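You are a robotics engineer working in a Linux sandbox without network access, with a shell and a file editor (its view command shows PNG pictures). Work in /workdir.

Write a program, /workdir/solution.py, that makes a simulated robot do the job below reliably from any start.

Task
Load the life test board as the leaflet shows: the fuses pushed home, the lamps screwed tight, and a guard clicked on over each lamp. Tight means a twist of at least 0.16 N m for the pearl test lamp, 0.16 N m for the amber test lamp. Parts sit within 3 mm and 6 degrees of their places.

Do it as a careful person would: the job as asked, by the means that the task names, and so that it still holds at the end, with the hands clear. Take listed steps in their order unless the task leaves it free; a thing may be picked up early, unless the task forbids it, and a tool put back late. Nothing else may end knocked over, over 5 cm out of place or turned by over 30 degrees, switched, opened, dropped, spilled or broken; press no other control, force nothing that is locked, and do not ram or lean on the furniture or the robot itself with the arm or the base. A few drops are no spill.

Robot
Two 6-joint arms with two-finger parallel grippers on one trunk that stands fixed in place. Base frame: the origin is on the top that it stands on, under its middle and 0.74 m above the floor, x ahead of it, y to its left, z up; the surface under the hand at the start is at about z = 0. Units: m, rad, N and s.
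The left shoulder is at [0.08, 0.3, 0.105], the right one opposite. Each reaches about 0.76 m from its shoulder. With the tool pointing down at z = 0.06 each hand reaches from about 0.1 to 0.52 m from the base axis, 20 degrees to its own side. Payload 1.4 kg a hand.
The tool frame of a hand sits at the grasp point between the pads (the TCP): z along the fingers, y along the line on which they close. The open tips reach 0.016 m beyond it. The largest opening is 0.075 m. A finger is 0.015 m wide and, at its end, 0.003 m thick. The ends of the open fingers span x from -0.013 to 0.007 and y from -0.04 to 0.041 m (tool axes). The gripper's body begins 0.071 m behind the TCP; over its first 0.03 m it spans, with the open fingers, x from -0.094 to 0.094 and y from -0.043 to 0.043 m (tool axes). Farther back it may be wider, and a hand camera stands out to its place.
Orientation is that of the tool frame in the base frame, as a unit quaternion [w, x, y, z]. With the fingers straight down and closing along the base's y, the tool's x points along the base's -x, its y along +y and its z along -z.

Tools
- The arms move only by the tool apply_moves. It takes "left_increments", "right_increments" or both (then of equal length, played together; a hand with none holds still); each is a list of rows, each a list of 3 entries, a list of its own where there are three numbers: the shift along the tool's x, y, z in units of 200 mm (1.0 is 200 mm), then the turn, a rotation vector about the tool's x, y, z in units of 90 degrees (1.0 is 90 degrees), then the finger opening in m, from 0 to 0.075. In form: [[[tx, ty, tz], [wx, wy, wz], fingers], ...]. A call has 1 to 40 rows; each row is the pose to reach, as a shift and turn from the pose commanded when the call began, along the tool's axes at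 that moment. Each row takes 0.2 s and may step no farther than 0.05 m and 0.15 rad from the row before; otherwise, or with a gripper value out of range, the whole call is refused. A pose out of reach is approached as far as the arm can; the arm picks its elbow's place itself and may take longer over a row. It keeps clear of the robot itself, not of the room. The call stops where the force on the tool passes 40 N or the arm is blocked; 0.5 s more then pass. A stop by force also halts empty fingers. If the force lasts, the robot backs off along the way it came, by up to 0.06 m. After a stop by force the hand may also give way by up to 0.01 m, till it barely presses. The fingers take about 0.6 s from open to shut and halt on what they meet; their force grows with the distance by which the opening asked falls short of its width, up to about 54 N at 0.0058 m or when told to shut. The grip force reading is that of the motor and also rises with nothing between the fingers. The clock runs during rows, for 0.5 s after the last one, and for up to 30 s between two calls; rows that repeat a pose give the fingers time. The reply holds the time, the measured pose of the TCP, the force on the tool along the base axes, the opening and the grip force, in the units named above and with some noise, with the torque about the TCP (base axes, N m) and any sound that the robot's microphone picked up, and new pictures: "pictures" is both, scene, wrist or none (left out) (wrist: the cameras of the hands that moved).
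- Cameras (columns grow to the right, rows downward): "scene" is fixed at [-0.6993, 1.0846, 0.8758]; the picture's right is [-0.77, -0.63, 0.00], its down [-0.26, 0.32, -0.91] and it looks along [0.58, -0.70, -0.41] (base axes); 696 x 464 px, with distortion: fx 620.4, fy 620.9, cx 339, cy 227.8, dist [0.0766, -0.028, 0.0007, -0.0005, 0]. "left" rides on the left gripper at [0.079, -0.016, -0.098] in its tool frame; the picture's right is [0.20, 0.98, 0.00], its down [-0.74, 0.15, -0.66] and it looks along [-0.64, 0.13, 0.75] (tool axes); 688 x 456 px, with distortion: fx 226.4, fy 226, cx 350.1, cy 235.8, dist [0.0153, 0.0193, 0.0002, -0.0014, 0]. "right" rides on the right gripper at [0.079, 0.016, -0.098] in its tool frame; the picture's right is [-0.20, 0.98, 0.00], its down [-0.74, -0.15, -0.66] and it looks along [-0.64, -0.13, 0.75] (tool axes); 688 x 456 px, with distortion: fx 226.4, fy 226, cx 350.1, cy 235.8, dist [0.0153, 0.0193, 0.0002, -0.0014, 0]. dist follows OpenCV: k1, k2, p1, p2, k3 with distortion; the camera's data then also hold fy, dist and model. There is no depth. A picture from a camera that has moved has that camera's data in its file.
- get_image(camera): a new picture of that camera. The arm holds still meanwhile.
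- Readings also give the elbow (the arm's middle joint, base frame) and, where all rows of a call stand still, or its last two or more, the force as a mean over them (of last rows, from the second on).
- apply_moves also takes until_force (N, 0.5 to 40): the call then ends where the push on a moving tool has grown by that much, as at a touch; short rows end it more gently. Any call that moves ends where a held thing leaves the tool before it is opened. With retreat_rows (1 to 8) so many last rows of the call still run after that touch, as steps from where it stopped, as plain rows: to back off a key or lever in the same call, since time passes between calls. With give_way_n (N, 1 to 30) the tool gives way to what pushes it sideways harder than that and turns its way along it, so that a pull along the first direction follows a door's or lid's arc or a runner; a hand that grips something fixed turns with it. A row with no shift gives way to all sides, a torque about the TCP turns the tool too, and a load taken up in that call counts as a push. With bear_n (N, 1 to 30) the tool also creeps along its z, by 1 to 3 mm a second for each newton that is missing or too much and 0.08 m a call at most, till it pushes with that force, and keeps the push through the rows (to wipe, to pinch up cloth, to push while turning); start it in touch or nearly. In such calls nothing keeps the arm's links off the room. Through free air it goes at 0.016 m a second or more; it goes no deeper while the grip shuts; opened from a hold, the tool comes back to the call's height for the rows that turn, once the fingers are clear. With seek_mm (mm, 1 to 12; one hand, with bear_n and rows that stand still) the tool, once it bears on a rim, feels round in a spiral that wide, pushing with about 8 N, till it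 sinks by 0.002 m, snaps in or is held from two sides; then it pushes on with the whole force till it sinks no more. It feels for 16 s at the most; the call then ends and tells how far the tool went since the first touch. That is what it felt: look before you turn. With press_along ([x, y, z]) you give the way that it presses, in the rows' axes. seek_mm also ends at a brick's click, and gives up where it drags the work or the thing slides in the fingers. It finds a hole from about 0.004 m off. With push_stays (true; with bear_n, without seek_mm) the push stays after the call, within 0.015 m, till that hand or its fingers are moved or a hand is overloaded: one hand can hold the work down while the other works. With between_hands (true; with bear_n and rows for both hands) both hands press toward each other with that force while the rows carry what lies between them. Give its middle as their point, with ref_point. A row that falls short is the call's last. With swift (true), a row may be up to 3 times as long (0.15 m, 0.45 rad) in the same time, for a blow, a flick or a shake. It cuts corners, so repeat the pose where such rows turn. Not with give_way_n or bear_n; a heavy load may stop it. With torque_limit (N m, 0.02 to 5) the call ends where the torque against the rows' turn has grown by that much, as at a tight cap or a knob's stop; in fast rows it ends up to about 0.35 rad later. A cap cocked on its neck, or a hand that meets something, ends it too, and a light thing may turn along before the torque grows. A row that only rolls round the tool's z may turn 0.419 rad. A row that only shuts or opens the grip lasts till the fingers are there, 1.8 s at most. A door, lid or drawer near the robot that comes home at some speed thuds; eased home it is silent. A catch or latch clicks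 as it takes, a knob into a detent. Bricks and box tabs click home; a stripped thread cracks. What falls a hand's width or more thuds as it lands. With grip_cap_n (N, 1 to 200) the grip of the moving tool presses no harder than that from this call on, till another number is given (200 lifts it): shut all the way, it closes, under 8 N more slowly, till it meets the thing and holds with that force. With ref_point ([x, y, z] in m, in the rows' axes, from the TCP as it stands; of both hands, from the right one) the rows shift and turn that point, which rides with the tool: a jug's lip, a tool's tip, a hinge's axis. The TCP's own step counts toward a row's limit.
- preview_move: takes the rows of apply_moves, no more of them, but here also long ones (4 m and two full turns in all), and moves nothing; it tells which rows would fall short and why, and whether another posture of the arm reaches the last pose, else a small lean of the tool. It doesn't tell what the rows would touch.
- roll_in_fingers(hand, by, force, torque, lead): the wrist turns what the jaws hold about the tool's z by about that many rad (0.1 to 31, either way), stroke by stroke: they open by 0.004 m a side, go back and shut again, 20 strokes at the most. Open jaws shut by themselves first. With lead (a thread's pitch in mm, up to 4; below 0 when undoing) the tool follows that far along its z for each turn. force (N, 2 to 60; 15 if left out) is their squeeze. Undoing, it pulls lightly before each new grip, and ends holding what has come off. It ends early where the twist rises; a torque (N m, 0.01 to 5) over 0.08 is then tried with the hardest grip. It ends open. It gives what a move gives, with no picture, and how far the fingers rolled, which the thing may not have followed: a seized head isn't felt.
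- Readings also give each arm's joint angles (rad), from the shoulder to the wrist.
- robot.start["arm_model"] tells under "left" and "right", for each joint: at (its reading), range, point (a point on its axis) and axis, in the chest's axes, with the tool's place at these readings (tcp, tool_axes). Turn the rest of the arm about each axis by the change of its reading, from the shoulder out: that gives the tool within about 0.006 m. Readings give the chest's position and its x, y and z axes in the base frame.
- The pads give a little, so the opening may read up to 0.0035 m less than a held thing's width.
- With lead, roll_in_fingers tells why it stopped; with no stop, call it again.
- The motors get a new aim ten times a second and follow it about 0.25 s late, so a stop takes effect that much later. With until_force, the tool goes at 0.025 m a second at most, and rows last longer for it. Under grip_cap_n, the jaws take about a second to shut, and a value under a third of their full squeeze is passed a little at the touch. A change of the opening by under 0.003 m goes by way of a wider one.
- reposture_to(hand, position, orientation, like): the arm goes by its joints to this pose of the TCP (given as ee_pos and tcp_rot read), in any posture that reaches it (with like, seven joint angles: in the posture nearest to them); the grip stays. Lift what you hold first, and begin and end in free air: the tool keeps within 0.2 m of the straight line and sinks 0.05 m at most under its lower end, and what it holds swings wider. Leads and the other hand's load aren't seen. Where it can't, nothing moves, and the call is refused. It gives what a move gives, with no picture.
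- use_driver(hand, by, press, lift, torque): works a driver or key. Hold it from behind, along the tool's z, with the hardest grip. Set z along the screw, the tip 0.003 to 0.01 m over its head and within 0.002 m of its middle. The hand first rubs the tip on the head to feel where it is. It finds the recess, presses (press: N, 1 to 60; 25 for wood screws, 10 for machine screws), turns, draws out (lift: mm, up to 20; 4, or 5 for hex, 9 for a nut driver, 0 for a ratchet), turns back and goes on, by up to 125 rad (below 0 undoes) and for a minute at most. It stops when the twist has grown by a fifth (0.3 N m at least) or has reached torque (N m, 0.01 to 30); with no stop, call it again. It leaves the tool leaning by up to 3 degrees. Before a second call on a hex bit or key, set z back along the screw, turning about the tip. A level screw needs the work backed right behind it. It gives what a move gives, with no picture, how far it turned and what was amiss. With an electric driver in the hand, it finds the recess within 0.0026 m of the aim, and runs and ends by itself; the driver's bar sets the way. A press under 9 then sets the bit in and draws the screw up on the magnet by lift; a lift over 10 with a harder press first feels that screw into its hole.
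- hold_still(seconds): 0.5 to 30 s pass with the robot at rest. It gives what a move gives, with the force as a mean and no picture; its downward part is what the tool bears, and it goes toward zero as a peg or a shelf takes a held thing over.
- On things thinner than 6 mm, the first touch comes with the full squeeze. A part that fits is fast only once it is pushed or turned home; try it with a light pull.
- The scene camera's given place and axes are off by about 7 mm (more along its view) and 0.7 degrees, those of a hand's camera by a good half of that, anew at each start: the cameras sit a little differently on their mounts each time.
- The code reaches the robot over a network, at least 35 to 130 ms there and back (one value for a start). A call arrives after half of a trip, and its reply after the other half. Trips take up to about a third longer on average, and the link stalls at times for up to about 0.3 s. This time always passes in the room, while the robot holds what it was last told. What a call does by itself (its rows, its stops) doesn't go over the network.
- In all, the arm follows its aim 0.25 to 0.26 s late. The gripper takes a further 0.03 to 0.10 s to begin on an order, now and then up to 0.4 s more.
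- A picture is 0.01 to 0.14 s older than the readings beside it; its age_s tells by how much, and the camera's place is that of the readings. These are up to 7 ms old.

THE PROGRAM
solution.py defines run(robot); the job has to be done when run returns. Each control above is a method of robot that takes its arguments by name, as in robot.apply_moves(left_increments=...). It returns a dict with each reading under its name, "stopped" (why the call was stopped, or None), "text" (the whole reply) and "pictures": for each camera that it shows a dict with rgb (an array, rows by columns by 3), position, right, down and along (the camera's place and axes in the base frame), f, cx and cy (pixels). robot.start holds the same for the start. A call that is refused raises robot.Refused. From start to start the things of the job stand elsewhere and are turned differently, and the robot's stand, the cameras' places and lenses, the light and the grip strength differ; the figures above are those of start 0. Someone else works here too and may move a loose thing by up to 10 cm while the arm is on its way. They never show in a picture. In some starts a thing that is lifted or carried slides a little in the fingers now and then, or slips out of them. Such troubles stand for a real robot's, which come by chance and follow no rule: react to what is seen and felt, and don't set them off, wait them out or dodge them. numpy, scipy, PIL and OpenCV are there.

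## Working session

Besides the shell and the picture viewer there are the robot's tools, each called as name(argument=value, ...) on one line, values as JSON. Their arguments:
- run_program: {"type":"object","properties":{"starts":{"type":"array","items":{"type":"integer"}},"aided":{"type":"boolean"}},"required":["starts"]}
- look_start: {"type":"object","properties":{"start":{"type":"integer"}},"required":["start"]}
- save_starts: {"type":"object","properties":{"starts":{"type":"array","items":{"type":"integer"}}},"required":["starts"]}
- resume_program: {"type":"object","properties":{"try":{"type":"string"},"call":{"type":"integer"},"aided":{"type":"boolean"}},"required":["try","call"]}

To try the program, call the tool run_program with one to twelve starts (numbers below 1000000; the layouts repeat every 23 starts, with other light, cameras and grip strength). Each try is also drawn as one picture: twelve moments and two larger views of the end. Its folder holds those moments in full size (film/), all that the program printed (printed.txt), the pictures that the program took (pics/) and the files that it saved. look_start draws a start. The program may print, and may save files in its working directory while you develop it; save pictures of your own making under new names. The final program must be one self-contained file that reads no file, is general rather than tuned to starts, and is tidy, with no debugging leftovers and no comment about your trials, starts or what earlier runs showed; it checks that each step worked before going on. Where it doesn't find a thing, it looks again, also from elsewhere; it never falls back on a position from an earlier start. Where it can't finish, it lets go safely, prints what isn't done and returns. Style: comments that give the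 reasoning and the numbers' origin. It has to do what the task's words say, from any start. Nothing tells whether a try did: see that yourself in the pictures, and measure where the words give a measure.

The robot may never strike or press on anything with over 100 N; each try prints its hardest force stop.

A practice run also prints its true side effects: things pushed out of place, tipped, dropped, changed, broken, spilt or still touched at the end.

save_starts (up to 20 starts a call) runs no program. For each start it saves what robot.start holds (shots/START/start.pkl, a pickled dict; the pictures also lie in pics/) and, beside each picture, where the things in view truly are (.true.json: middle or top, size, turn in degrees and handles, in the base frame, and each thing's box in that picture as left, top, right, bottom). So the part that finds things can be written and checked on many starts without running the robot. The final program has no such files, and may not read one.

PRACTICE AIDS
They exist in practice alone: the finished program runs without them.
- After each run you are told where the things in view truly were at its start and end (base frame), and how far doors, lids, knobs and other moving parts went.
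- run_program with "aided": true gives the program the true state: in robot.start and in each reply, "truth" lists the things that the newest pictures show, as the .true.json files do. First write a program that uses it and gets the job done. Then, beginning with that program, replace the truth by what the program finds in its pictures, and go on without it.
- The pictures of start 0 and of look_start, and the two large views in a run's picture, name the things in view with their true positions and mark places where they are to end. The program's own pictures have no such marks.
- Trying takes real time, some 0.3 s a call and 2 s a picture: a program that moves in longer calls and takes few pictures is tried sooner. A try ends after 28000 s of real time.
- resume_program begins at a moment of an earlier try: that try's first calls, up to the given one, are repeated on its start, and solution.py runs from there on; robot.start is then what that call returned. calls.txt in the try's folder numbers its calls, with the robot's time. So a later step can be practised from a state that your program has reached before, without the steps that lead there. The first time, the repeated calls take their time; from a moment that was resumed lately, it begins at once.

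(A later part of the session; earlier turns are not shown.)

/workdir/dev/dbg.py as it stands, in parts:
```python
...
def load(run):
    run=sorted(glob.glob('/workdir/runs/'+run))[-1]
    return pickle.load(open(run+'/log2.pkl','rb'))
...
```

```bash
cd /workdir && cat src/e_arm.py
```

```text
# ---------------------------------------------------------------- the arms

JOINTS = [0, 1, 3, 4, 5, 6]          # the third of the seven readings is no joint
WIDE_OPEN = 0.075

# The hand cameras as built, in the tool frame, and how far (in their own axes) they may sit off.
MOUNT = {"left": pose(rot([-0.6012, -0.4864, 1.3032]), [0.0785, -0.0162, -0.0983]),
         "right": pose(rot([-0.5165, -0.6306, 1.6895]), [0.0785, 0.0162, -0.0983])}
MOUNT_SPREAD = np.array([0.0025, 0.0025, 0.0045, 0.0045, 0.0045, 0.0045])

# Outlines of the right hand's fingers as its camera sees them, measured in pictures at several
# openings; the left hand is its mirror image. Each is: the finger's side, the way out along y,
# and corners in mm in the tool frame, y counted from the pad.
FINGER_OUTLINES = (
    (-1, -1, [[6.4, -2.8, 12.3], [6.5, -7.0, -12.1], [6.6, -15.3, -32.1], [6.4, -22.5, -49.0],
              [1.8, -27.5, -65.0]]),
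    (1, 1, [[6.1, 3.5, 13.6], [6.4, 7.9, -12.2], [6.5, 19.4, -39.8], [6.3, 25.6, -54.3],
            [6.2, 25.6, -60.2]]),
    (-1, 1, [[5.0, 0.0, 15.4], [-4.4, 0.3, 15.2], [-17.8, 0.2, 0.9], [-47.7, -1.7, -32.9]]),
    (1, -1, [[5.0, 0.7, 16.0], [-4.6, 0.5, 15.6], [-17.3, 0.5, 1.1], [-58.8, 3.3, -44.8]]))
FINGER_TIPS = {-1: [6.0, -1.0, 15.3], 1: [6.4, 1.3, 14.5]}
# A finger as a convex body (mm, y outward from the pad): a wedge that flares away from the camera.
FINGER_BODY = np.array([[6.5, 0, 16], [6.5, 3, 16], [-5, 0, 16], [-5, 3, 16], [-18, 0, 1], [6.5, 26, -54],
                        [6.5, 26, -71], [6.5, 0, -71], [-82, 0, -71], [-82, 15, -71]]) / 1000

# Friction lets each joint come to rest about this far behind its aim (rad, from small test steps).
SLACK = np.array([0.010, 0.015, 0.015, 0.012, 0.010, 0.015])
# The joints' stiffness in N m / rad, from how far they give when the tool presses.
STIFFNESS = np.array([80.0, 80.0, 80.0, 10.0, 10.0, 10.0])


def finger_edges(hand, opening):
    edges = []
    for side, out, corners in FINGER_OUTLINES:
        # A pad's far edge shows only while the camera looks onto that pad.
        if out != side and (opening < 0.01 or opening / 2 - side * MOUNT["right"][1, 3] < 0.008):
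            continue
        corners = np.array(corners) / 1000 + [0, side * opening / 2, 0]
        edges += [line_edge(a, b, [0, out, 0], DARK, 5, 0.15) for a, b in zip(corners, corners[1:])]
    for side, tip in FINGER_TIPS.items():
        place = np.array(tip) / 1000 + [0, side * opening / 2, 0]
        edges.append(np.tile(np.r_[place, 0, 1, 0, 0.7, 0, 0.7, DARK], (3, 1)))
    edges = np.vstack(edges)
    if hand == "left":
        edges[:, [1, 4, 7]] *= -1
    return edges


class Chain:
    """Kinematics of one arm, sized by the robot's own model of it. All of it takes stacks.

    The joint angles used here are: the azimuth of the arm's plane, three bends in that plane (the
    first from the vertical), the swing of the tool out of the plane, and its roll.
    """

    def __init__(self, start, hand):
        model = start["arm_model"][hand]
        chest = pose(nearest_rotation(np.array(start["chest axes"]).T), start["chest position"])
        points = apply(chest, np.array(model["point"])[JOINTS])
        axes = unit(np.array(model["axis"])[JOINTS]) @ chest[:3, :3].T
        tool = chest @ pose(nearest_rotation(np.array(model["tool_axes"]).T), model["tcp"])
        wrist = points[5] + axes[5] * ((points[4] - points[5]) @ axes[5])   # where the last two axes meet
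        self.foot = points[0] * [1, 1, 0]
        self.shoulder = np.array([norm((points[1] - points[0])[:2]), points[1, 2]])
        self.lengths = norm(np.diff([points[1], points[2], points[3], wrist], axis=0))
        self.wrist = apply(inv(tool), wrist)
        q = self.solve(tool)
        signs = np.sign((self.rates(q)[3:].T * axes).sum(1))
        travel = (np.array(model["range"]).T - model["at"])[:, JOINTS]
        self.low, self.high = np.sort(q + signs * travel, axis=0)
        self.low[2] = max(self.low[2], 0.4)    # a nearly straight elbow steers badly

    def corners(self, q):
        """Shoulder, elbow, the forearm's end and the wrist."""
        bends = np.cumsum(q[..., 1:4], -1)
        links = self.lengths[:, None] * np.stack([np.sin(bends), np.cos(bends)], -1)
        flat = self.shoulder + np.cumsum(np.insert(links, 0, 0, -2), -2)
        out, up = flat[..., 0], flat[..., 1]
        return self.foot + np.stack([out * np.cos(q[..., :1]), out * np.sin(q[..., :1]), up], -1)

    def forward(self, q):
        T = turn("z", q[..., 0]) @ turn("y", q[..., 1:4].sum(-1)) @ turn("x", q[..., 4]) @ turn("z", q[..., 5])
        T[..., :3, 3] = self.corners(q)[..., 3, :] - T[..., :3, :3] @ self.wrist
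        return T

    def solve(self, T):
        """Joint angles for a pose, whatever their ranges; beyond reach the elbow comes out straight."""
        x, y, z = np.moveaxis(apply(T, self.wrist) - self.foot, -1, 0)
        azimuth = np.arctan2(y, x)
        T = turn("z", -azimuth) @ T
        pitch = np.arctan2(T[..., 0, 2], T[..., 2, 2]) % (2 * np.pi)
        T = turn("y", -pitch) @ T
        upper, fore, last = self.lengths
        out = np.hypot(x, y) - last * np.sin(pitch) - self.shoulder[0]
        up = z - last * np.cos(pitch) - self.shoulder[1]
        elbow = np.arccos(np.clip((out ** 2 + up ** 2 - upper ** 2 - fore ** 2) / (2 * upper * fore), -1, 1))
        shoulder = np.arctan2(out, up) - np.arctan2(fore * np.sin(elbow), upper + fore * np.cos(elbow))
        return np.stack([azimuth, shoulder, elbow, pitch - shoulder - elbow,
                         np.arctan2(-T[..., 1, 2], T[..., 2, 2]), np.arctan2(-T[..., 0, 1], T[..., 0, 0])], -1)

    def rates(self, q, point=(0, 0, 0)):
        """How a point of the tool shifts, and the tool turns, with each joint."""
        T, plane = self.forward(q), turn("z", q[0]) @ turn("y", q[1:4].sum())
        points = np.vstack([self.foot, self.corners(q)[[0, 1, 2, 3, 3]]])
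        axes = np.array([UP] + [plane[:3, 1]] * 3 + [plane[:3, 0], T[:3, 2]])
        return np.vstack([np.cross(axes, apply(T, point) - points).T, axes.T])

    def margin(self, q):
        """How far (rad) the joints are from their ends, and the wrist from the base's axis (0.1 per cm)."""
        wrist_out = norm((self.corners(q)[..., 3, :] - self.foot)[..., :2])
        return np.minimum(np.minimum(q - self.low, self.high - q).min(-1), 10 * (wrist_out - 0.05))


class Calibration:
    """Kalman filter for where tool and camera truly are, given the motors' readings.

    The state holds, six numbers each: the joints' zero errors, their play, the error of the arm's
    base, that of the camera's mount, and a rest that holds only nearby (flex and load).
    Poses count in the frame in which the board was first seen, hence the wide spread of the base.
    """

    ZERO, PLAY, BASE, CAMERA, LOCAL = (slice(6 * i, 6 * i + 6) for i in range(5))
    LOCAL_SPREAD = np.array([0.0006] * 3 + [0.003] * 3)

    def __init__(self, chain, hand):
        self.chain, self.hand = chain, hand
        self.x = np.zeros(30)
        self.covariance = np.diag(np.r_[0.02, 0.02, 0.03, 0.04, 0.04, 0.05, [0.004] * 6,
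                                        0.015, 0.015, 0.005, 0.012, 0.012, 0.05,
                                        MOUNT_SPREAD, self.LOCAL_SPREAD] ** 2)
        self.finger_views = self.board_views = 0

    def base(self, x=None):
        return about(self.chain.foot, twist((self.x if x is None else x)[self.BASE]))

    def tool(self, q, heading=0.0, x=None):
        """heading: the way in which each joint turned last, from -1 to 1."""
        x = self.x if x is None else x
        return self.base(x) @ self.chain.forward(q + x[self.ZERO] + x[self.PLAY] * heading) @ twist(x[self.LOCAL])

    def joints(self, tool, heading=0.0):
        x = self.x
        return self.chain.solve(inv(self.base()) @ tool @ inv(twist(x[self.LOCAL]))) - x[self.ZERO] - x[self.PLAY] * heading

    def mount(self, x=None):
        return MOUNT[self.hand] @ twist((self.x if x is None else x)[self.CAMERA])

    def forget_local(self, turned):
        """The local rest fades as the joints turn on (rad)."""
        keep = np.ones(30)
        keep[self.LOCAL] = fade = np.exp(-0.05 - turned / 0.5)
        self.x = self.x * keep
        self.covariance = self.covariance * np.outer(keep, keep)
        self.covariance[self.LOCAL, self.LOCAL] += np.diag((1 - fade ** 2) * self.LOCAL_SPREAD ** 2)

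    def learn(self, place, fit_with):
        """Update from a model whose pose in the camera's frame is place(state).

        fit_with(place, spread) fits that model and gives the fit, or None if it is no good.
        """
        expected = place(self.x)
        _, H = jacobian(lambda x: difference(place(x), expected), self.x)
        fit = fit_with(lambda d: moved(expected, d), 4 * H @ self.covariance @ H.T)
        if fit is None:
            return None
        # The errors of neighbouring edge points go together, so a fit counts as 40 points at most.
        information = fit.information * min(1, 40 / fit.count)
        prior, x = np.linalg.inv(self.covariance), self.x
        for _ in range(2):
            d, H = jacobian(lambda v: difference(place(v), expected), x)
            covariance = np.linalg.inv(prior + H.T @ information @ H)
            x = x + covariance @ (H.T @ information @ (fit.x - d) - prior @ (x - self.x))
        self.x, self.covariance = x, (covariance + covariance.T) / 2
        return fit


class Mishap(Exception):
    """A step did not work out; the job tidies up and tries again."""


class Arm:
    """Moves one hand to true poses and takes its pictures."""

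    def __init__(self, robot, hand, readings):
        self.robot, self.hand, self.readings = robot, hand, readings
        self.side = 1 if hand == "left" else -1
        self.chain = Chain(readings, hand)
        self.calibration = Calibration(self.chain, hand)
        self.q = self.read_joints()
        self.aim, self.aim_known = self.q, False      # what the motors are told
        self.heading = np.zeros(6)
        self.lag = np.array([-SLACK, SLACK])   # aim less reading, after turning down and up
        self.fingers = self.opening      # the opening asked for
        self.held = self.hold = None     # the part in the hand, and its pose in the tool frame

    # -- readings

    def read_joints(self):
        """Joint angles from the tool's reading, which is finer than their own."""
        w, x, y, z = self.readings[self.hand + "_tcp_rot"]
        return self.chain.solve(pose(Rotation.from_quat([x, y, z, w]).as_matrix(), self.readings[self.hand + "_ee_pos"]))

    @property
    def opening(self):
        return self.readings[self.hand + "_grip_width"]

    @property
    def force(self):
        return np.array(self.readings[self.hand + "_ft_force"], float)

    @property
    def torque(self):
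        return np.array(self.readings[self.hand + "_torque"], float)

    @property
    def tool(self):
        return self.calibration.tool(self.q, self.heading)

    @property
    def foot(self):
        return apply(self.calibration.base(), self.chain.foot)

    def call(self, control, **arguments):
        reply = getattr(self.robot, control)(**arguments)
        self.readings.update(reply)
        q = self.read_joints()
        self.heading = np.clip(self.heading + (q - self.q) / 0.006, -1, 1)
        self.calibration.forget_local(np.abs(q - self.q).max())
        self.q = q
        return reply

    def picture(self):
        picture = Picture(self.robot.get_image(camera=self.hand)["pictures"][self.hand])
        picture.q, picture.heading, picture.opening = self.q, self.heading, self.opening
        self.orient(picture)
        return picture

    def orient(self, picture):
        """Give one of this arm's pictures its pose and gripper mask by the newest calibration."""
        mount = self.calibration.mount()
        picture.pose = self.calibration.tool(picture.q, picture.heading) @ mount
        picture.hidden[:] = 0
        for side in (1, -1):
            finger = (FINGER_BODY + [0, picture.opening / 2, 0]) * [1, side, 1]
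            picture.cover(picture.hidden, apply(inv(mount), finger))
        body = [[x, y, z] for x in (-0.09, 0.008) for y in (-0.07, 0.07) for z in (-0.062, -0.11)]
        picture.cover(picture.hidden, apply(inv(mount), body))

    # -- reach

    def joints(self, tools):
        return self.calibration.joints(tools, self.heading)

    def joints_leaning(self, tools, anchor=(0, 0, 0), most=24 * DEG):
        """Joint angles for poses, each leant outward about a point of the tool as little as will do.

        High up or far out, the wrist cannot bend enough to hold the fingers straight down.
        """
        centres = shift(*np.moveaxis(apply(tools, anchor), -1, 0))
        x, y, _ = np.moveaxis(apply(tools, self.chain.wrist) - self.foot, -1, 0)
        pivots = centres @ turn("z", np.arctan2(y, x))
        leans = turn("y", -np.arange(0, most + 1e-6, 1.5 * DEG))
        q = self.joints(pivots[..., None, :, :] @ leans @ (np.linalg.inv(pivots) @ tools)[..., None, :, :])
        least = np.minimum(self.chain.margin(q), 0.03).argmax(-1)
        return np.take_along_axis(q, least[..., None, None], -2)[..., 0, :]

    # -- moves

    def relax(self):
        """Set the aim to where the arm is. Rows count from the aim, which no reading tells."""
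        self.aim = np.clip(self.q, self.chain.low + 0.01, self.chain.high - 0.01)
        T = self.chain.forward(self.aim)
        x, y, z, w = Rotation.from_matrix(T[:3, :3]).as_quat().tolist()
        try:
            self.call("reposture_to", hand=self.hand, position=T[:3, 3].tolist(), orientation=[w, x, y, z],
                      like=self.readings[self.hand + "_joint angles"])
            self.aim_known = True
        except self.robot.Refused:
            note("   RELAX REFUSED", _tb.format_exc()[-300:])  #D
            self.aim_known = False

    def send(self, aims, fingers=None, **options):
        """Play joint aims as rows; gives the last reply."""
        if fingers is not None:
            self.fingers = float(np.clip(fingers, 0, WIDE_OPEN))
        aims = np.clip(aims, self.chain.low + 0.002, self.chain.high - 0.002)
        for first in range(0, len(aims), 40):
            steps = inv(self.chain.forward(self.aim)) @ self.chain.forward(aims[first:first + 40])
            rows = [[(T[:3, 3] / 0.2).tolist(), (rotvec(T) / (np.pi / 2)).tolist(), self.fingers] for T in steps]
            reply = self.call("apply_moves", **{self.hand + "_increments": rows}, **options)
            self.aim = aims[first:first + 40][-1]
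            if reply["stopped"]:
                self.relax()
                if not {"torque_limit", "seek_mm"} & set(options):
                    raise Mishap(f"the {self.hand} arm was stopped: {reply['stopped']}")
                break
        return reply

    def divide(self, a, b, pace):
        """Steps from joint angles a to b of at most pace (m), and within a row's limit of 0.15 rad."""
        speed = np.array([self.chain.rates(q) @ (b - a) for q in np.linspace(a, b, 5)])
        count = max(1, int(np.ceil(max(norm(speed[:, :3]).max() / pace, norm(speed[:, 3:]).max() / 0.14))))
        return list(np.linspace(a, b, count + 1)[1:])

    def follow(self, path, pace=0.04, pause=0, free=True, **options):
        """Run through joint angles, leading each joint by its lag, with pause rows at each.

        free: the move ends touching nothing, so that it shows how far the joints lag.
        """
        aims, q, lead = [self.aim], self.q, np.clip(self.aim - self.q, *self.lag)
        run = np.zeros(6)      # how far each joint has turned since it last reversed
        for goal in path:
            run = np.where((goal - q) * run < 0, 0, run) + goal - q
            lead = np.clip(lead + 10 * (goal - q), *self.lag)
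            aims += self.divide(aims[-1], goal + lead, pace) + [goal + lead] * pause
            q = goal
        reply = self.send(aims[1:] + aims[-1:] * 2, **options)
        if free and self.aim_known:
            seen = np.clip(self.aim - self.q - self.lag, -0.01, 0.01)
            self.lag += 0.3 * seen * np.array([run < -0.03, run > 0.03])
        return reply

    def line_to(self, goal, step=0.01):
        """Joint angles along a straight line of the tool."""
        start = self.tool
        d = difference(goal, start)
        count = int(max(norm(d[:3]) / step, norm(d[3:]) / 0.12)) + 1
        path = self.joints(np.array([moved(start, d * (i + 1) / count) for i in range(count)]))
        if self.chain.margin(path).min() < -0.03:
            raise Mishap("a pose is out of reach")
        return path

    def move(self, goal, pace=0.01, **options):
        return self.follow(self.line_to(goal, pace), pace=1.5 * pace, **options)

    def settle(self, goal, point=(0, 0, 0), tolerance=0.0007, tries=5):
        """Nudge the joints till a point of the tool is where it would be at the goal.

        A joint that has to reverse ends less surely than one that goes on, and one that stays
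        put adds no error at all. So the set of joints with the least expected error is moved.
        """
        weight = np.array([1, 1, 0.4, 0.025, 0.025, 0.02])    # a degree counts as 0.4 mm, and height little
        sets = [np.array([i >> j & 1 for j in range(6)], bool) for i in range(1, 64)]
        for _ in range(tries):
            error = weight * difference(goal @ shift(*point), self.tool @ shift(*point))
            note("      settle", -error[:3] / weight[:3] * 1e3, -error[3:] / weight[3:] / DEG, (self.aim - self.q) * 1e3)  #D
            if norm(error) < tolerance:
                return
            J = weight[:, None] * self.chain.rates(self.q, point)
            lead, best = self.aim - self.q, None
            for used in sets:
                step = np.zeros(6)
                step[used] = np.linalg.lstsq(J[:, used], error, rcond=None)[0]
                step = used * (np.clip(self.q + step, self.chain.low + SLACK, self.chain.high - SLACK) - self.q)
                doubt = used * (np.where(step * self.heading > 0, 0.0015, 0.003) + 0.15 * np.abs(step))
                cost = ((error - J @ step) ** 2).sum() + ((J * doubt) ** 2).sum()
                if best is None or cost < best[0]:
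                    best = cost, used, step
            _, used, step = best
            # After a short step a joint lags less than after a long run. The others are eased off.
            middle = self.lag.mean(0)
            ahead = 0.8 * (np.where(step > 0, self.lag[1], self.lag[0]) - middle)
            aims = self.divide(self.aim, self.q + middle + np.where(used, step + ahead, 0.6 * (lead - middle)), 0.02)
            self.send(aims + aims[-1:] * 3)

    def press(self, force, point):
        """Press straight down through a point of the tool with about that force (N), then ease off."""
        give = self.chain.rates(self.q, point)[:3].T @ (-force * UP) / STIFFNESS
        there, back = self.divide(self.aim, self.aim + give, 0.006), self.divide(self.aim + give, self.aim, 0.015)
        return self.send(there + there[-1:] * 3 + back)

    def grip(self, opening, **options):
        """The joints are eased off meanwhile, so that they don't drag on what the fingers meet."""
        aims = self.divide(self.aim, self.q + self.lag.mean(0), 0.02)
        return self.send(aims + aims[-1:] * 2, opening, **options)
```

```bash
cd /workdir && cat src/f_plan.py src/g_bench.py; cat dev/mk.sh dev/rec.py dev/dbg.py dev/t_survey.py dev/x3.py
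```

```text
# ---------------------------------------------------------------- keeping clear

# The gripper as balls (x, y, z, radius in mm, tool frame), a finger's y counted from its pad.
# Body and camera are drawn some 5 mm too large, for what is known less well away from the fingers.
FINGER_BALLS = np.array([[4, 2, 14, 2], [-3, 2, 14, 2], [-10, 2, 7, 2], [4, 3, 0, 3], [-6, 3, 0, 3], [-16, 2, 0, 2],
                         [3, 4, -14, 4], [-12, 4, -14, 4], [-27, 3, -14, 3], [0, 7, -30, 8], [-20, 7, -30, 8],
                         [-38, 5, -30, 7], [-5, 13, -52, 15], [-30, 12, -52, 15], [-52, 10, -54, 13]]) / 1000
BODY_BALLS = np.array([[x, y, -90, 25] for x in (-8, -44, -78) for y in (-48, 0, 48)]
                      + [[-44, 0, -130, 40], [-44, 0, -175, 42], [85, 0, -108, 32], [40, 0, -125, 22]]) / 1000
FAR_ENOUGH = 0.025     # more clearance than this is not looked for
LEAST_MARGIN = 0.025   # rad that a joint keeps from its end, to be led past its friction


def gripper_balls(opening):
    finger = FINGER_BALLS + [0, opening / 2, 0, 0]
    return np.vstack([finger, finger * [1, -1, 1, 1], BODY_BALLS])


def rod(a, b, radius):
    z = unit(b - a)
    x = unit(np.cross([0.01, 1, 0.02], z))
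    return solid(pose(np.c_[x, np.cross(z, x), z], a), 0, norm(b - a), radius=radius)


class Space:
    """What one arm has to keep clear of, and ways through it."""

    def __init__(self, arm, solids):
        self.arm, self.solids = arm, solids

    def distance(self, points, radii):
        """From balls to the nearest solid, up to FAR_ENOUGH."""
        distance = np.full(len(points), FAR_ENOUGH)
        low, reach = points[:, 2] - radii, radii + FAR_ENOUGH
        for T, half, radius in self.solids:
            size = np.abs(T[:3, :3]) @ half + radius
            near = np.flatnonzero(low < T[2, 3] + size[2] + FAR_ENOUGH)
            near = near[np.abs(points[near, 1] - T[1, 3]) < size[1] + reach[near]]
            beyond = np.maximum(np.abs((points[near] - T[:3, 3]) @ T[:3, :3]) - half, 0)
            distance[near] = np.minimum(distance[near], norm(beyond) - radius - radii[near])
        return distance

    def clearance(self, q, balls):
        """The least distance from balls that ride with the tool to the solids, bench and upper arm."""
        points, radii = apply(self.arm.calibration.tool(q), balls[:, :3]), balls[:, 3]
        flat = self.distance(points.reshape(-1, 3), np.broadcast_to(radii, points.shape[:-1]).ravel())
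        corners = apply(self.arm.calibration.base(), self.arm.chain.corners(q))
        shoulder, upper = corners[..., :1, :], corners[..., 1:2, :] - corners[..., :1, :]
        along = np.clip(((points - shoulder) * upper).sum(-1) / (upper ** 2).sum(-1), 0, 1)
        own = norm(points - shoulder - along[..., None] * upper) - 0.035
        return np.minimum(flat.reshape(points.shape[:-1]), np.minimum(points[..., 2], own) - radii).min(-1)

    def cost(self, q, balls):
        """How awkward each of a stack of short paths is; infinite where it cannot be run."""
        margin = self.arm.chain.margin(q).min(-1)
        cost = np.full(margin.shape, np.inf)
        able = margin > LEAST_MARGIN
        if able.any():
            clearance = self.clearance(q[able], balls).min(-1)
            tight = (np.maximum(0.012 - clearance, 0) / 0.005) ** 2 + np.maximum(0.1 - margin[able], 0) / 0.1
            cost[able] = np.where(clearance > 0.002, tight, np.inf)
        return cost

    def way_out(self, tools, length=0.055):
        """Joint angles that draw the open hand back from grasps, along its fingers."""
        return self.arm.joints_leaning(tools[..., None, :, :] @ shift(0, 0, -np.linspace(0, length, 5)))

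    def access(self, tools, opening, rise):
        """The cost of each grasp: the open hand comes or goes, and the shut one rises or sinks."""
        lift = self.arm.joints(shift(0, 0, np.linspace(0, rise + 0.003, 3)) @ tools[..., None, :, :])
        cost = self.cost(lift, gripper_balls(opening - 0.012))
        able = np.isfinite(cost)
        if able.any():
            cost[able] += self.cost(self.way_out(tools[able]), gripper_balls(opening))
        # A near hand is stiffer and surer, and so is a wrist near the middle of its range.
        far = norm((tools[..., :3, 3] - self.arm.foot)[..., :2])
        return cost + (far / 0.35) ** 2 + 0.3 * lift[..., 0, 5] ** 2 + lift[..., 0, 4] ** 2

    def waypoints(self, q, anchor):
        """Postures above and beside one, each with the lowest point of the load at some height."""
        tool = self.arm.calibration.tool(q)
        low = apply(tool, anchor)
        radial = (low - self.arm.foot) * [1, 1, 0]
        out, aside = unit(radial), np.cross(UP, unit(radial))
        sideways = [0 * out, 0.04 * out, -0.04 * out, 0.05 * aside, -0.05 * aside, 0.3 * out - radial]
        heights = [z for z in (low[2] + 0.025, low[2] + 0.06, 0.12, 0.145, 0.175) if low[2] < z < 0.2] or [low[2]]
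        tools = np.array([shift(x, y, z - low[2]) @ tool for x, y, _ in sideways for z in heights])
        q = self.arm.joints_leaning(tools, anchor, 45 * DEG)
        return q[self.arm.chain.margin(q) > LEAST_MARGIN]

    def route(self, start, goal, balls):
        """Postures that lead from start to goal in straight joint moves, or None.

        A leg costs its length, and more the closer it passes things. Only the legs of the route
        that looks cheapest are examined, till that route is known throughout.
        """
        ahead = balls[(balls[:, 2] + balls[:, 3]).argmax(), :3] * [1, 0, 1]
        nodes = np.vstack([start, goal, self.waypoints(start, ahead), self.waypoints(goal, ahead)])
        lengths = norm((nodes[:, None] - nodes) * [0.35, 0.3, 0.3, 0.2, 0.2, 0.1])    # about m
        costs, known = 10 * lengths + 0.7, np.zeros(lengths.shape, bool)
        least = min(0.005, self.clearance(nodes[:2], balls).min() - 0.001)
        legs = [(0, 1)]
        while legs:
            runs = [np.linspace(nodes[i], nodes[j], int(lengths[i, j] / 0.012) + 2) for i, j in legs]
            q, cuts = np.vstack(runs), np.cumsum([len(run) for run in runs])[:-1]
            gaps = np.where(self.arm.chain.margin(q) > -0.05, self.clearance(q, balls), -1)
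            for (i, j), gap in zip(legs, np.split(gaps, cuts)):
                closeness = (((FAR_ENOUGH - gap) / 0.012) ** 2).mean() * lengths[i, j] / 0.012
                costs[i, j] = costs[j, i] = costs[i, j] + closeness if gap.min() > least else np.inf
                known[i, j] = known[j, i] = True
            total, before = dijkstra(costs, indices=0, return_predecessors=True)
            if np.isinf(total[1]):
                return None
            path = [1]
            while path[0] != 0:
                path.insert(0, before[path[0]])
            legs = [(i, j) for i, j in zip(path, path[1:]) if not known[i, j]]
            if legs and not known[0, 2]:
                legs = [(i, j) for i in (0, 1) for j in range(2, len(nodes))]
        return nodes[path[1:]]


# ---------------------------------------------------------------- what is known of the bench

# Looks round the bench: azimuth from the arm's foot and roll (degrees, towards the arm's own side).
FIRST_LOOKS = ((-62, 0), (-25, 0), (15, 0), (60, 0))
MORE_LOOKS = ((40, -75), (0, 0), (-45, 75), (-45, 0), (35, 0), (85, 0))
PARKING = (75, 0)


class Bench:
    """Finds board and parts, and keeps both arms calibrated against the board."""

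    def __init__(self, robot):
        readings = dict(robot.start)
        self.arms = [Arm(robot, hand, readings) for hand in HANDS]
        self.board = None
        self.parts = []
        self.racks = []       # solids of the fuse strip and the lamp block
        self.bare_mat = []    # places where the mat was seen

    def seat(self, kind, station):
        return self.board @ shift(kind.SEAT[0], STATION_Y[station], kind.SEAT[1])

    def stations_with(self, kind):
        return {part.station for part in self.parts if isinstance(part, kind)} - {None}

    def space(self, arm, without=None):
        # The arms' own feet, and the camera pole with its foot between them.
        solids = [solid(shift(*each.foot), 0, 0.105, radius=0.045) for each in self.arms]
        pole = (self.arms[0].foot + self.arms[1].foot) / 2 - [arm.chain.foot[0], 0, 0]
        solids += [solid(shift(*pole), 0, 0.03, radius=0.055), solid(shift(*pole), 0, 0.6, radius=0.035)]
        for other in self.arms:
            if other is not arm:
                corners = apply(other.calibration.base(), other.chain.corners(other.q))
                solids += [rod(a, b, 0.07) for a, b in zip(corners, corners[1:])]
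                solids.append(rod(corners[3], apply(other.tool, [0, 0, -0.08]), 0.12))
        if self.board is not None:
            solids.append(solid(self.board, 0, BOARD_TOP, *BOARD_HALF))
            for y in STATION_Y:
                solids.append(solid(self.board @ shift(BASE_X, y, 0), 0, BASE_TOP, BASE_HALF, BASE_HALF))
                solids.append(solid(self.board @ shift(HOLDER_X, y, 0), 0, HOLDER_TOP, 0.018, 0.018))
        for part in self.parts:
            if part is not without and part is not arm.held:
                solids += part.solids()
        return Space(arm, solids + self.racks)

    # -- calibration

    def learn_mount(self, arm, picture):
        """The fingers are in every picture; they tell where the camera sits on the hand."""
        calibration = arm.calibration

        def fit_with(place, spread):
            starts = np.zeros((1, 6)) if calibration.finger_views else 0.004 * np.vstack([np.eye(3, 6), -np.eye(3, 6)])
            fit = max((Fit(picture, lambda eye: finger_edges(arm.hand, picture.opening), place, spread,
                           (4, 3, 2) if calibration.finger_views else (12, 8, 5, 3, 2), start, 0 * picture.hidden)
                       for start in starts), key=lambda f: f.score)
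            note("   fingers", arm.hand, fit.count, round(fit.share, 2), fit.x[:3] * 1e3)  #D
            return fit if fit.share > 0.6 else None

        if calibration.learn(lambda x: inv(calibration.mount(x)), fit_with):
            calibration.finger_views += 1

    def learn_pose(self, arm, picture, found=None):
        """Calibrate the arm against the board; found is a fit of it from a search of the picture."""
        calibration = arm.calibration
        arm.orient(picture)
        covered, hidden = [self.stations_with(kind) for kind in KINDS], picture.hidden.copy()
        for part in self.parts:
            if part is arm.held:
                part.cover(picture, hidden, arm.tool @ arm.hold)
            elif part.station is not None:
                part.cover(picture, hidden, part.pose)

        def fit_with(place, spread):
            sure = calibration.board_views >= 6
            start = difference(found.pose, place(np.zeros(6))) if found else None
            fit = Fit(picture, lambda eye: board_edges(eye, *covered), place, spread,
                      (5, 4, 3, 2) if sure or found else (10, 8, 5, 3, 2), start, hidden)
            self.last = fit.count, round(fit.share, 2)  #D
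            return fit if fit.count >= 30 and fit.share > (0.5 if sure else 0.6) else None

        before = calibration.tool(picture.q, picture.heading)  #D
        if calibration.learn(lambda x: inv(calibration.tool(picture.q, picture.heading, x) @ calibration.mount(x))
                             @ self.board, fit_with):
            calibration.board_views += 1
        arm.orient(picture)
        d = difference(calibration.tool(picture.q, picture.heading), before)  #D
        note("   board", arm.hand, self.last, d[:3] * 1e3, d[3:] / DEG)  #D

    def look(self, arm):
        picture = arm.picture()
        self.learn_pose(arm, picture)
        keep("look", dict(hand=arm.hand, pose=picture.pose, tool=arm.tool, opening=arm.opening, board=self.board, held=arm.held and (arm.held.name, arm.held.colour, arm.hold), parts=[(p.name, p.colour, p.pose, p.station) for p in self.parts]))  #D
        return picture

    def calibrate(self, arm, pictures):
        """Begin with the picture that shows most of the board; that one also fixes the frame."""
        for picture in pictures[:max(0, 4 - arm.calibration.finger_views)]:
            self.learn_mount(arm, picture)
        first = None
        if not arm.calibration.board_views:
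            fits = []
            for picture in pictures:
                arm.orient(picture)
                fit = find_board(picture)
                if fit and fit.share > 0.7 and fit.count > 100:
                    fits.append((fit, picture))
            if not fits:
                return
            fit, first = max(fits, key=lambda pair: pair[0].score)
            if self.board is None:
                # Level the board about the camera, whose place is better known than its lean.
                seen = first.pose @ fit.pose
                level = turn("z", yaw_of(seen))
                x, y, _ = first.pose[:3, 3] - apply(level, inv(fit.pose)[:3, 3])
                self.board = shift(x, y, 0) @ level
            self.learn_pose(arm, first, fit)
        for picture in sorted(pictures, key=lambda p: norm(p.pose[:3, 3] - self.board[:3, 3])):
            if picture is not first:
                self.learn_pose(arm, picture)

    # -- looking round

    def lookout(self, arm, azimuth, roll):
        """A posture 0.2 m out and up: clear above all parts, whatever the arm's error."""
        above = shift(*arm.chain.foot) @ turn("z", arm.side * azimuth * DEG) @ shift(0.2, 0, 0.2)
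        q = arm.chain.solve(above @ turn("y", -10 * DEG) @ DOWN)
        return q + [0, 0, 0, 0, 0, -arm.side * roll * DEG]

    def rise(self, arm):
        """Straight up from wherever the hand is, to the height of the lookouts."""
        tool = arm.tool
        heights = np.linspace(0, max(0.2 - tool[2, 3], 0.01), 4)[1:]
        arm.follow(arm.joints_leaning(shift(0, 0, heights) @ tool, most=45 * DEG), fingers=WIDE_OPEN)

    def look_round(self, arm, looks):
        pictures = []
        for azimuth, roll in looks:
            arm.follow([self.lookout(arm, azimuth, roll)], fingers=WIDE_OPEN)
            pictures.append(arm.picture())
        return pictures


#!/bin/bash
# dev build: all modules with the trace lines, an optional experiment, and the recorder
cd /workdir; cat src/[a-z]_*.py ${1:+dev/$1} dev/rec.py > solution.py; python3 -m py_compile solution.py; date

import pickle as _pk, time as _tm, traceback as _tb
_LOG=[]; _TXT=open('trace.txt','w'); _NOTES=[]
np.set_printoptions(precision=2,suppress=True,linewidth=220)
def note(*a):
    print('[%d %.0fs]'%(len(_LOG)-1,_T[0]),*a,file=_TXT,flush=True)
def keep(name,obj): _NOTES.append((len(_LOG)-1,name,obj))
_T=[0]
class _Rec:
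    def __init__(s,r): s._r=r; s.start=r.start; s.Refused=r.Refused; _LOG.append(('start',{},_small(r.start)))
    def __getattr__(s,n):
        def f(**kw):
            r=getattr(s._r,n)(**kw); _LOG.append((n,kw,_small(r))); _T[0]=r.get('time_s',_T[0])
            ex={k:v for k,v in r.items() if not k.startswith(('left_','right_','chest','left joints allow','right joints allow')) and k not in('text','time_s','pictures','truth','taken') and v is not None}
            if ex: note('   <%s>'%n,ex)
            return r
        return f
def _small(r):
    r=dict(r)
    if r.get('pictures'): r['pictures']={c:{**p,'rgb':cv2.imencode('.png',np.asarray(p['rgb'],np.uint8))[1]} for c,p in r['pictures'].items()}
    return r
_run=run
def run(robot):
    try: _run(_Rec(robot))
    except Exception: note(_tb.format_exc()); print(_tb.format_exc()[-600:])
    finally: _pk.dump((_LOG,_NOTES),open('log2.pkl','wb'))
import glob,pickle,time,sys,json,os
for _f in sorted(glob.glob('/workdir/src/[a-y]_*.py')): exec(compile(open(_f).read(),_f,'exec'))
np.set_printoptions(precision=4,suppress=True,linewidth=220)
def save(f,im): cv2.imwrite('/workdir/tmp/'+f,np.ascontiguousarray(np.clip(im,0,255).astype(np.uint8)[...,::-1]))
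def views(run,h):
    L=pickle.load(open('/workdir/runs/'+run+'/log.pkl','rb')); out=[]; last={}
    for n,(name,kw,r,cmd) in enumerate(L):
        last={**last,**r}
        if h in (r.get('pictures') or {}):
            c=Picture(r['pictures'][h]); c.r=last; c.n=n; c.q=np.array(last[h+'_joint angles'])[[0,1,3,4,5,6]]; c.cmd=cmd[h]; c.opening=last[h+'_grip_width']
            c.tool=pose(Rotation.from_quat(last[h+'_tcp_rot'],scalar_first=True).as_matrix(),last[h+'_ee_pos']); out.append(c)
    return out
def big(p,S=2): return cv2.resize(p.rgb,None,fx=S,fy=S,interpolation=cv2.INTER_CUBIC).clip(0,255).astype(np.uint8)
def dots(im,px,S=2,col=(255,0,255),r=16):
    for p in px:
        if np.abs(p).max()<3000: cv2.circle(im,tuple(np.round(((p+.5)*S-.5)*16).astype(int).tolist()),r,col,-1,cv2.LINE_AA,4)
    return im
def drawfit(p,f,S=2,im=None):
    if im is None: im=big(p,S)
    px=p.pixels(apply(f.pose,f.edges[:,:3]))
    dots(im,px[f.matched],S,(255,0,255)); dots(im,px[f.visible&~f.matched],S,(255,255,0)); return im
def grid(ims,cols):
    h=max(i.shape[0] for i in ims);w=max(i.shape[1] for i in ims); M=np.zeros(((len(ims)+cols-1)//cols*h,cols*w,3),np.uint8)
    for k,i in enumerate(ims): M[k//cols*h:k//cols*h+i.shape[0],k%cols*w:k%cols*w+i.shape[1]]=i
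    return M
def load(run):
    run=sorted(glob.glob('/workdir/runs/'+run))[-1]
    return pickle.load(open(run+'/log2.pkl','rb'))
def pic(L,n,cam=None):
    ps=L[n][2]['pictures']; p=ps[cam] if cam else list(ps.values())[0]
    return Picture({**p,'rgb':cv2.imdecode(p['rgb'],1)})
def note(*a): print(*a)
def keep(*a): pass
exec(open('/workdir/dev/dbg.py').read())
np.set_printoptions(precision=1)
if '-v' not in sys.argv: note=lambda *a:None
LAY=pickle.load(open('/workdir/dev/layouts.pkl','rb'))
def replay(run):
    L,N=load(run)
    class R: start=L[0][2]
    b=Bench(R); pics={h:[] for h in HANDS}; truth={}
    for n,(name,kw,r) in enumerate(L[1:],1):
        for t in r.get('truth') or []: truth[tuple(t['centre'])]=t
        if name=='get_image':
            a=b.arms[HANDS.index(kw['camera'])]; p=pic(L,n); p.q,p.heading,p.opening,p.n=a.q,a.heading,a.opening,n; a.orient(p); pics[a.hand].append(p)
        else:
            a=b.arms[0 if 'left_increments' in kw or kw.get('hand')=='left' else 1]; R.x=staticmethod(lambda:r); a.call('x')
    return b,pics,list(truth.values())
for run in [a for a in sys.argv[1:] if a[0]!='-']:
    b,pics,truth=replay(run); t0=time.time()
    for a in b.arms: b.calibrate(a,pics[a.hand][:4]); [a.orient(p) for p in pics[a.hand]]
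    t1=time.time()
    Y=round(b.board[1,3]*20)/20; W=shift(.3,Y,0)@inv(b.board)
    print(run,'Y',Y,b.board[:2,3]*1e3,round(yaw_of(b.board)/DEG,1),[(a.calibration.finger_views,a.calibration.board_views) for a in b.arms],round(t1-t0,1))
    for kind in KINDS:
        S=sorted((p for h in HANDS for P in pics[h][:4] for p in find_parts(P,kind)),key=lambda p:-p.quality); M=[]
        for s in S:
            same=[p for p in M if norm(p.pose[:2,3]-s.pose[:2,3])<.025 and p.colour==s.colour]
            if same: same[0].evidence+=s.evidence
            else: M.append(s)
        T=[t for t in truth if t['name'].endswith(kind.name)]; out=[]
        for t in T:
            m=[p for p in M if norm((W@p.pose)[:2,3]-t['centre'][:2])<.02 and (p.colour in t['name'] or kind is Guard)]
            if m: out.append('%.0f/%.1f'%(norm((W@m[0].pose)[:2,3]-t['centre'][:2])*1e3,m[0].evidence)+('/%.0f'%(yaw_of(W@m[0].pose)/DEG-t['yaw']-90) if kind is Fuse else '')); M.remove(m[0])
            else: out.append('MISS%s%s'%(t['name'][0],t['centre'][:2]))
        print('  ',kind.name,*out,'| false',*['%s%d,%d/%.1f'%(p.colour[0],*((W@p.pose)[:2,3]*1e3),p.evidence) for p in M])
    print('  ',round(time.time()-t1,1))
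def run(robot):
    b=Bench(robot)
    for arm in b.arms:
        arm.relax(); b.rise(arm)
    for arm in b.arms:
        b.look_round(arm,FIRST_LOOKS+((40,-75),(-45,75))); arm.follow([b.lookout(arm,*PARKING)]); note(arm.lag*1e3)
```

View /workdir/start0/pics/000_scene.png

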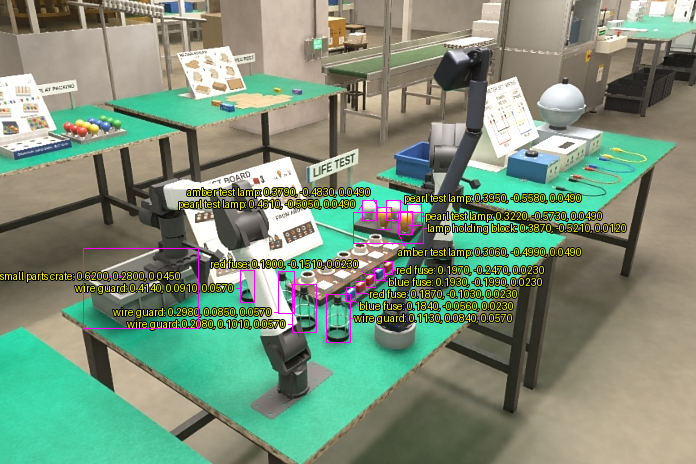

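```bash
cd /workdir && cat > tmp/pl.py <<'E'
import pickle,numpy as np,cv2
L=pickle.load(open('dev/layouts.pkl','rb'))
print(type(L)); 
for t in L[0]: print(t)
ims=[]
S=300
for k in sorted(L) if isinstance(L,dict) else range(len(L)):
    im=np.full((int(.62*S),int(1.6*S),3),255,np.uint8)
    P=lambda x,y:(int((0.85-y)*S),int((0.6-x)*S))
    for y in (.3,-.3): cv2.circle(im,P(.06,y),int(.045*S),(0,0,0),1)
    for t in L[k]:
        n=t['name']; c=t.get('centre') or t.get('top')
        if n.endswith('fuse'): cv2.circle(im,P(*c[:2]),3,(0,0,255) if 'red' in n else (255,0,0),-1)
        elif n.endswith('lamp'): cv2.circle(im,P(*c[:2]),7,(0,150,255) if 'amber' in n else (180,180,180),-1)
        elif n.endswith('guard'): cv2.circle(im,P(*c[:2]),9,(0,0,0),2)
        elif 'size' in t:
            a=np.radians(t.get('yaw',0)); R=np.array([[np.cos(a),-np.sin(a)],[np.sin(a),np.cos(a)]])
            pts=np.array([P(*(c[:2]+R@(np.array(t['size'][:2])/2*s))) for s in ([1,1],[1,-1],[-1,-1],[-1,1])]); cv2.polylines(im,[pts],True,(0,120,0),1)
    cv2.putText(im,str(k),(3,15),0,.5,(0,0,0)); cv2.rectangle(im,(0,0),im.shape[1::-1],(0,0,0)); ims.append(im)
ims.append(ims[0]*0)
cv2.imwrite('tmp/lay.png',np.vstack([np.hstack(ims[i:i+4]) for i in range(0,24,4)]))
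E
python3 tmp/pl.py
```

```text
<class 'dict'>
{'name': 'red fuse', 'centre': [0.187, -0.103, 0.023], 'size': [0.03, 0.014, 0.036], 'yaw': -86.0, 'tilt': 0, 'foot_top_z': [0.005, 0.041], 'box': [355, 281, 365, 293]}
{'name': 'blue fuse', 'centre': [0.193, -0.199, 0.023], 'size': [0.03, 0.014, 0.036], 'yaw': -86.0, 'tilt': 0, 'foot_top_z': [0.005, 0.041], 'box': [374, 268, 384, 280]}
{'name': 'red fuse', 'centre': [0.19, -0.151, 0.023], 'size': [0.03, 0.014, 0.036], 'yaw': -86.0, 'tilt': 0, 'foot_top_z': [0.005, 0.041], 'box': [365, 274, 375, 287]}
{'name': 'red fuse', 'centre': [0.197, -0.247, 0.023], 'size': [0.03, 0.014, 0.036], 'yaw': -86.0, 'tilt': 0, 'foot_top_z': [0.005, 0.041], 'box': [383, 261, 392, 274]}
{'name': 'blue fuse', 'centre': [0.184, -0.056, 0.023], 'size': [0.03, 0.014, 0.036], 'yaw': -86.0, 'tilt': 0, 'foot_top_z': [0.005, 0.041], 'box': [346, 287, 355, 301]}
{'name': 'pearl test lamp', 'centre': [0.395, -0.558, 0.049], 'size': [0.049, 0.049, 0.088], 'yaw': -78.0, 'tilt': 0, 'foot_top_z': [0.005, 0.093], 'box': [386, 200, 400, 220]}
{'name': 'amber test lamp', 'centre': [0.306, -0.499, 0.049], 'size': [0.049, 0.049, 0.088], 'yaw': -78.0, 'tilt': 0, 'foot_top_z': [0.005, 0.093], 'box': [398, 211, 412, 234]}
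{'name': 'pearl test lamp', 'centre': [0.461, -0.505, 0.049], 'size': [0.049, 0.049, 0.088], 'yaw': -78.0, 'tilt': 0, 'foot_top_z': [0.005, 0.093], 'box': [362, 200, 376, 220]}
{'name': 'pearl test lamp', 'centre': [0.322, -0.573, 0.049], 'size': [0.049, 0.049, 0.088], 'yaw': -78.0, 'tilt': 0, 'foot_top_z': [0.005, 0.093], 'box': [407, 204, 421, 225]}
{'name': 'amber test lamp', 'centre': [0.379, -0.483, 0.049], 'size': [0.049, 0.049, 0.088], 'yaw': -78.0, 'tilt': 0, 'foot_top_z': [0.005, 0.093], 'box': [377, 207, 391, 229]}
{'name': 'wire guard', 'centre': [0.113, 0.084, 0.057], 'size': [0.059, 0.059, 0.114], 'yaw': -99.0, 'tilt': 0, 'foot_top_z': [0.0, 0.114], 'box': [326, 294, 350, 342]}
{'name': 'wire guard', 'centre': [0.208, 0.101, 0.057], 'size': [0.059, 0.059, 0.114], 'yaw': -67.0, 'tilt': 0, 'foot_top_z': [0.0, 0.114], 'box': [292, 284, 316, 332]}
{'name': 'wire guard', 'centre': [0.298, 0.085, 0.057], 'size': [0.059, 0.059, 0.114], 'yaw': -107.0, 'tilt': 0, 'foot_top_z': [0.0, 0.114], 'box': [278, 271, 294, 313]}
{'name': 'wire guard', 'centre': [0.414, 0.091, 0.057], 'size': [0.059, 0.059, 0.114], 'yaw': -108.0, 'tilt': 0, 'foot_top_z': [0.0, 0.114], 'box': [240, 270, 254, 302]}
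{'name': 'small parts crate', 'centre': [0.62, 0.28, 0.045], 'size': [0.24, 0.17, 0.09], 'yaw': -91.0, 'tilt': 0, 'foot_top_z': [0.0, 0.09], 'box': [83, 248, 198, 328]}
{'name': 'lamp holding block', 'centre': [0.387, -0.521, 0.012], 'size': [0.13, 0.205, 0.023], 'yaw': -78.0, 'tilt': 0, 'foot_top_z': [0.0, 0.023], 'box': [353, 212, 423, 243]}
{'name': 'wire guard', 'centre': [0.21, 0.205, 0.057], 'size': [0.059, 0.059, 0.114], 'yaw': -88.0, 'tilt': 0, 'foot_top_z': [0.0, 0.114], 'box': [183, 331, 225, 420]}
```

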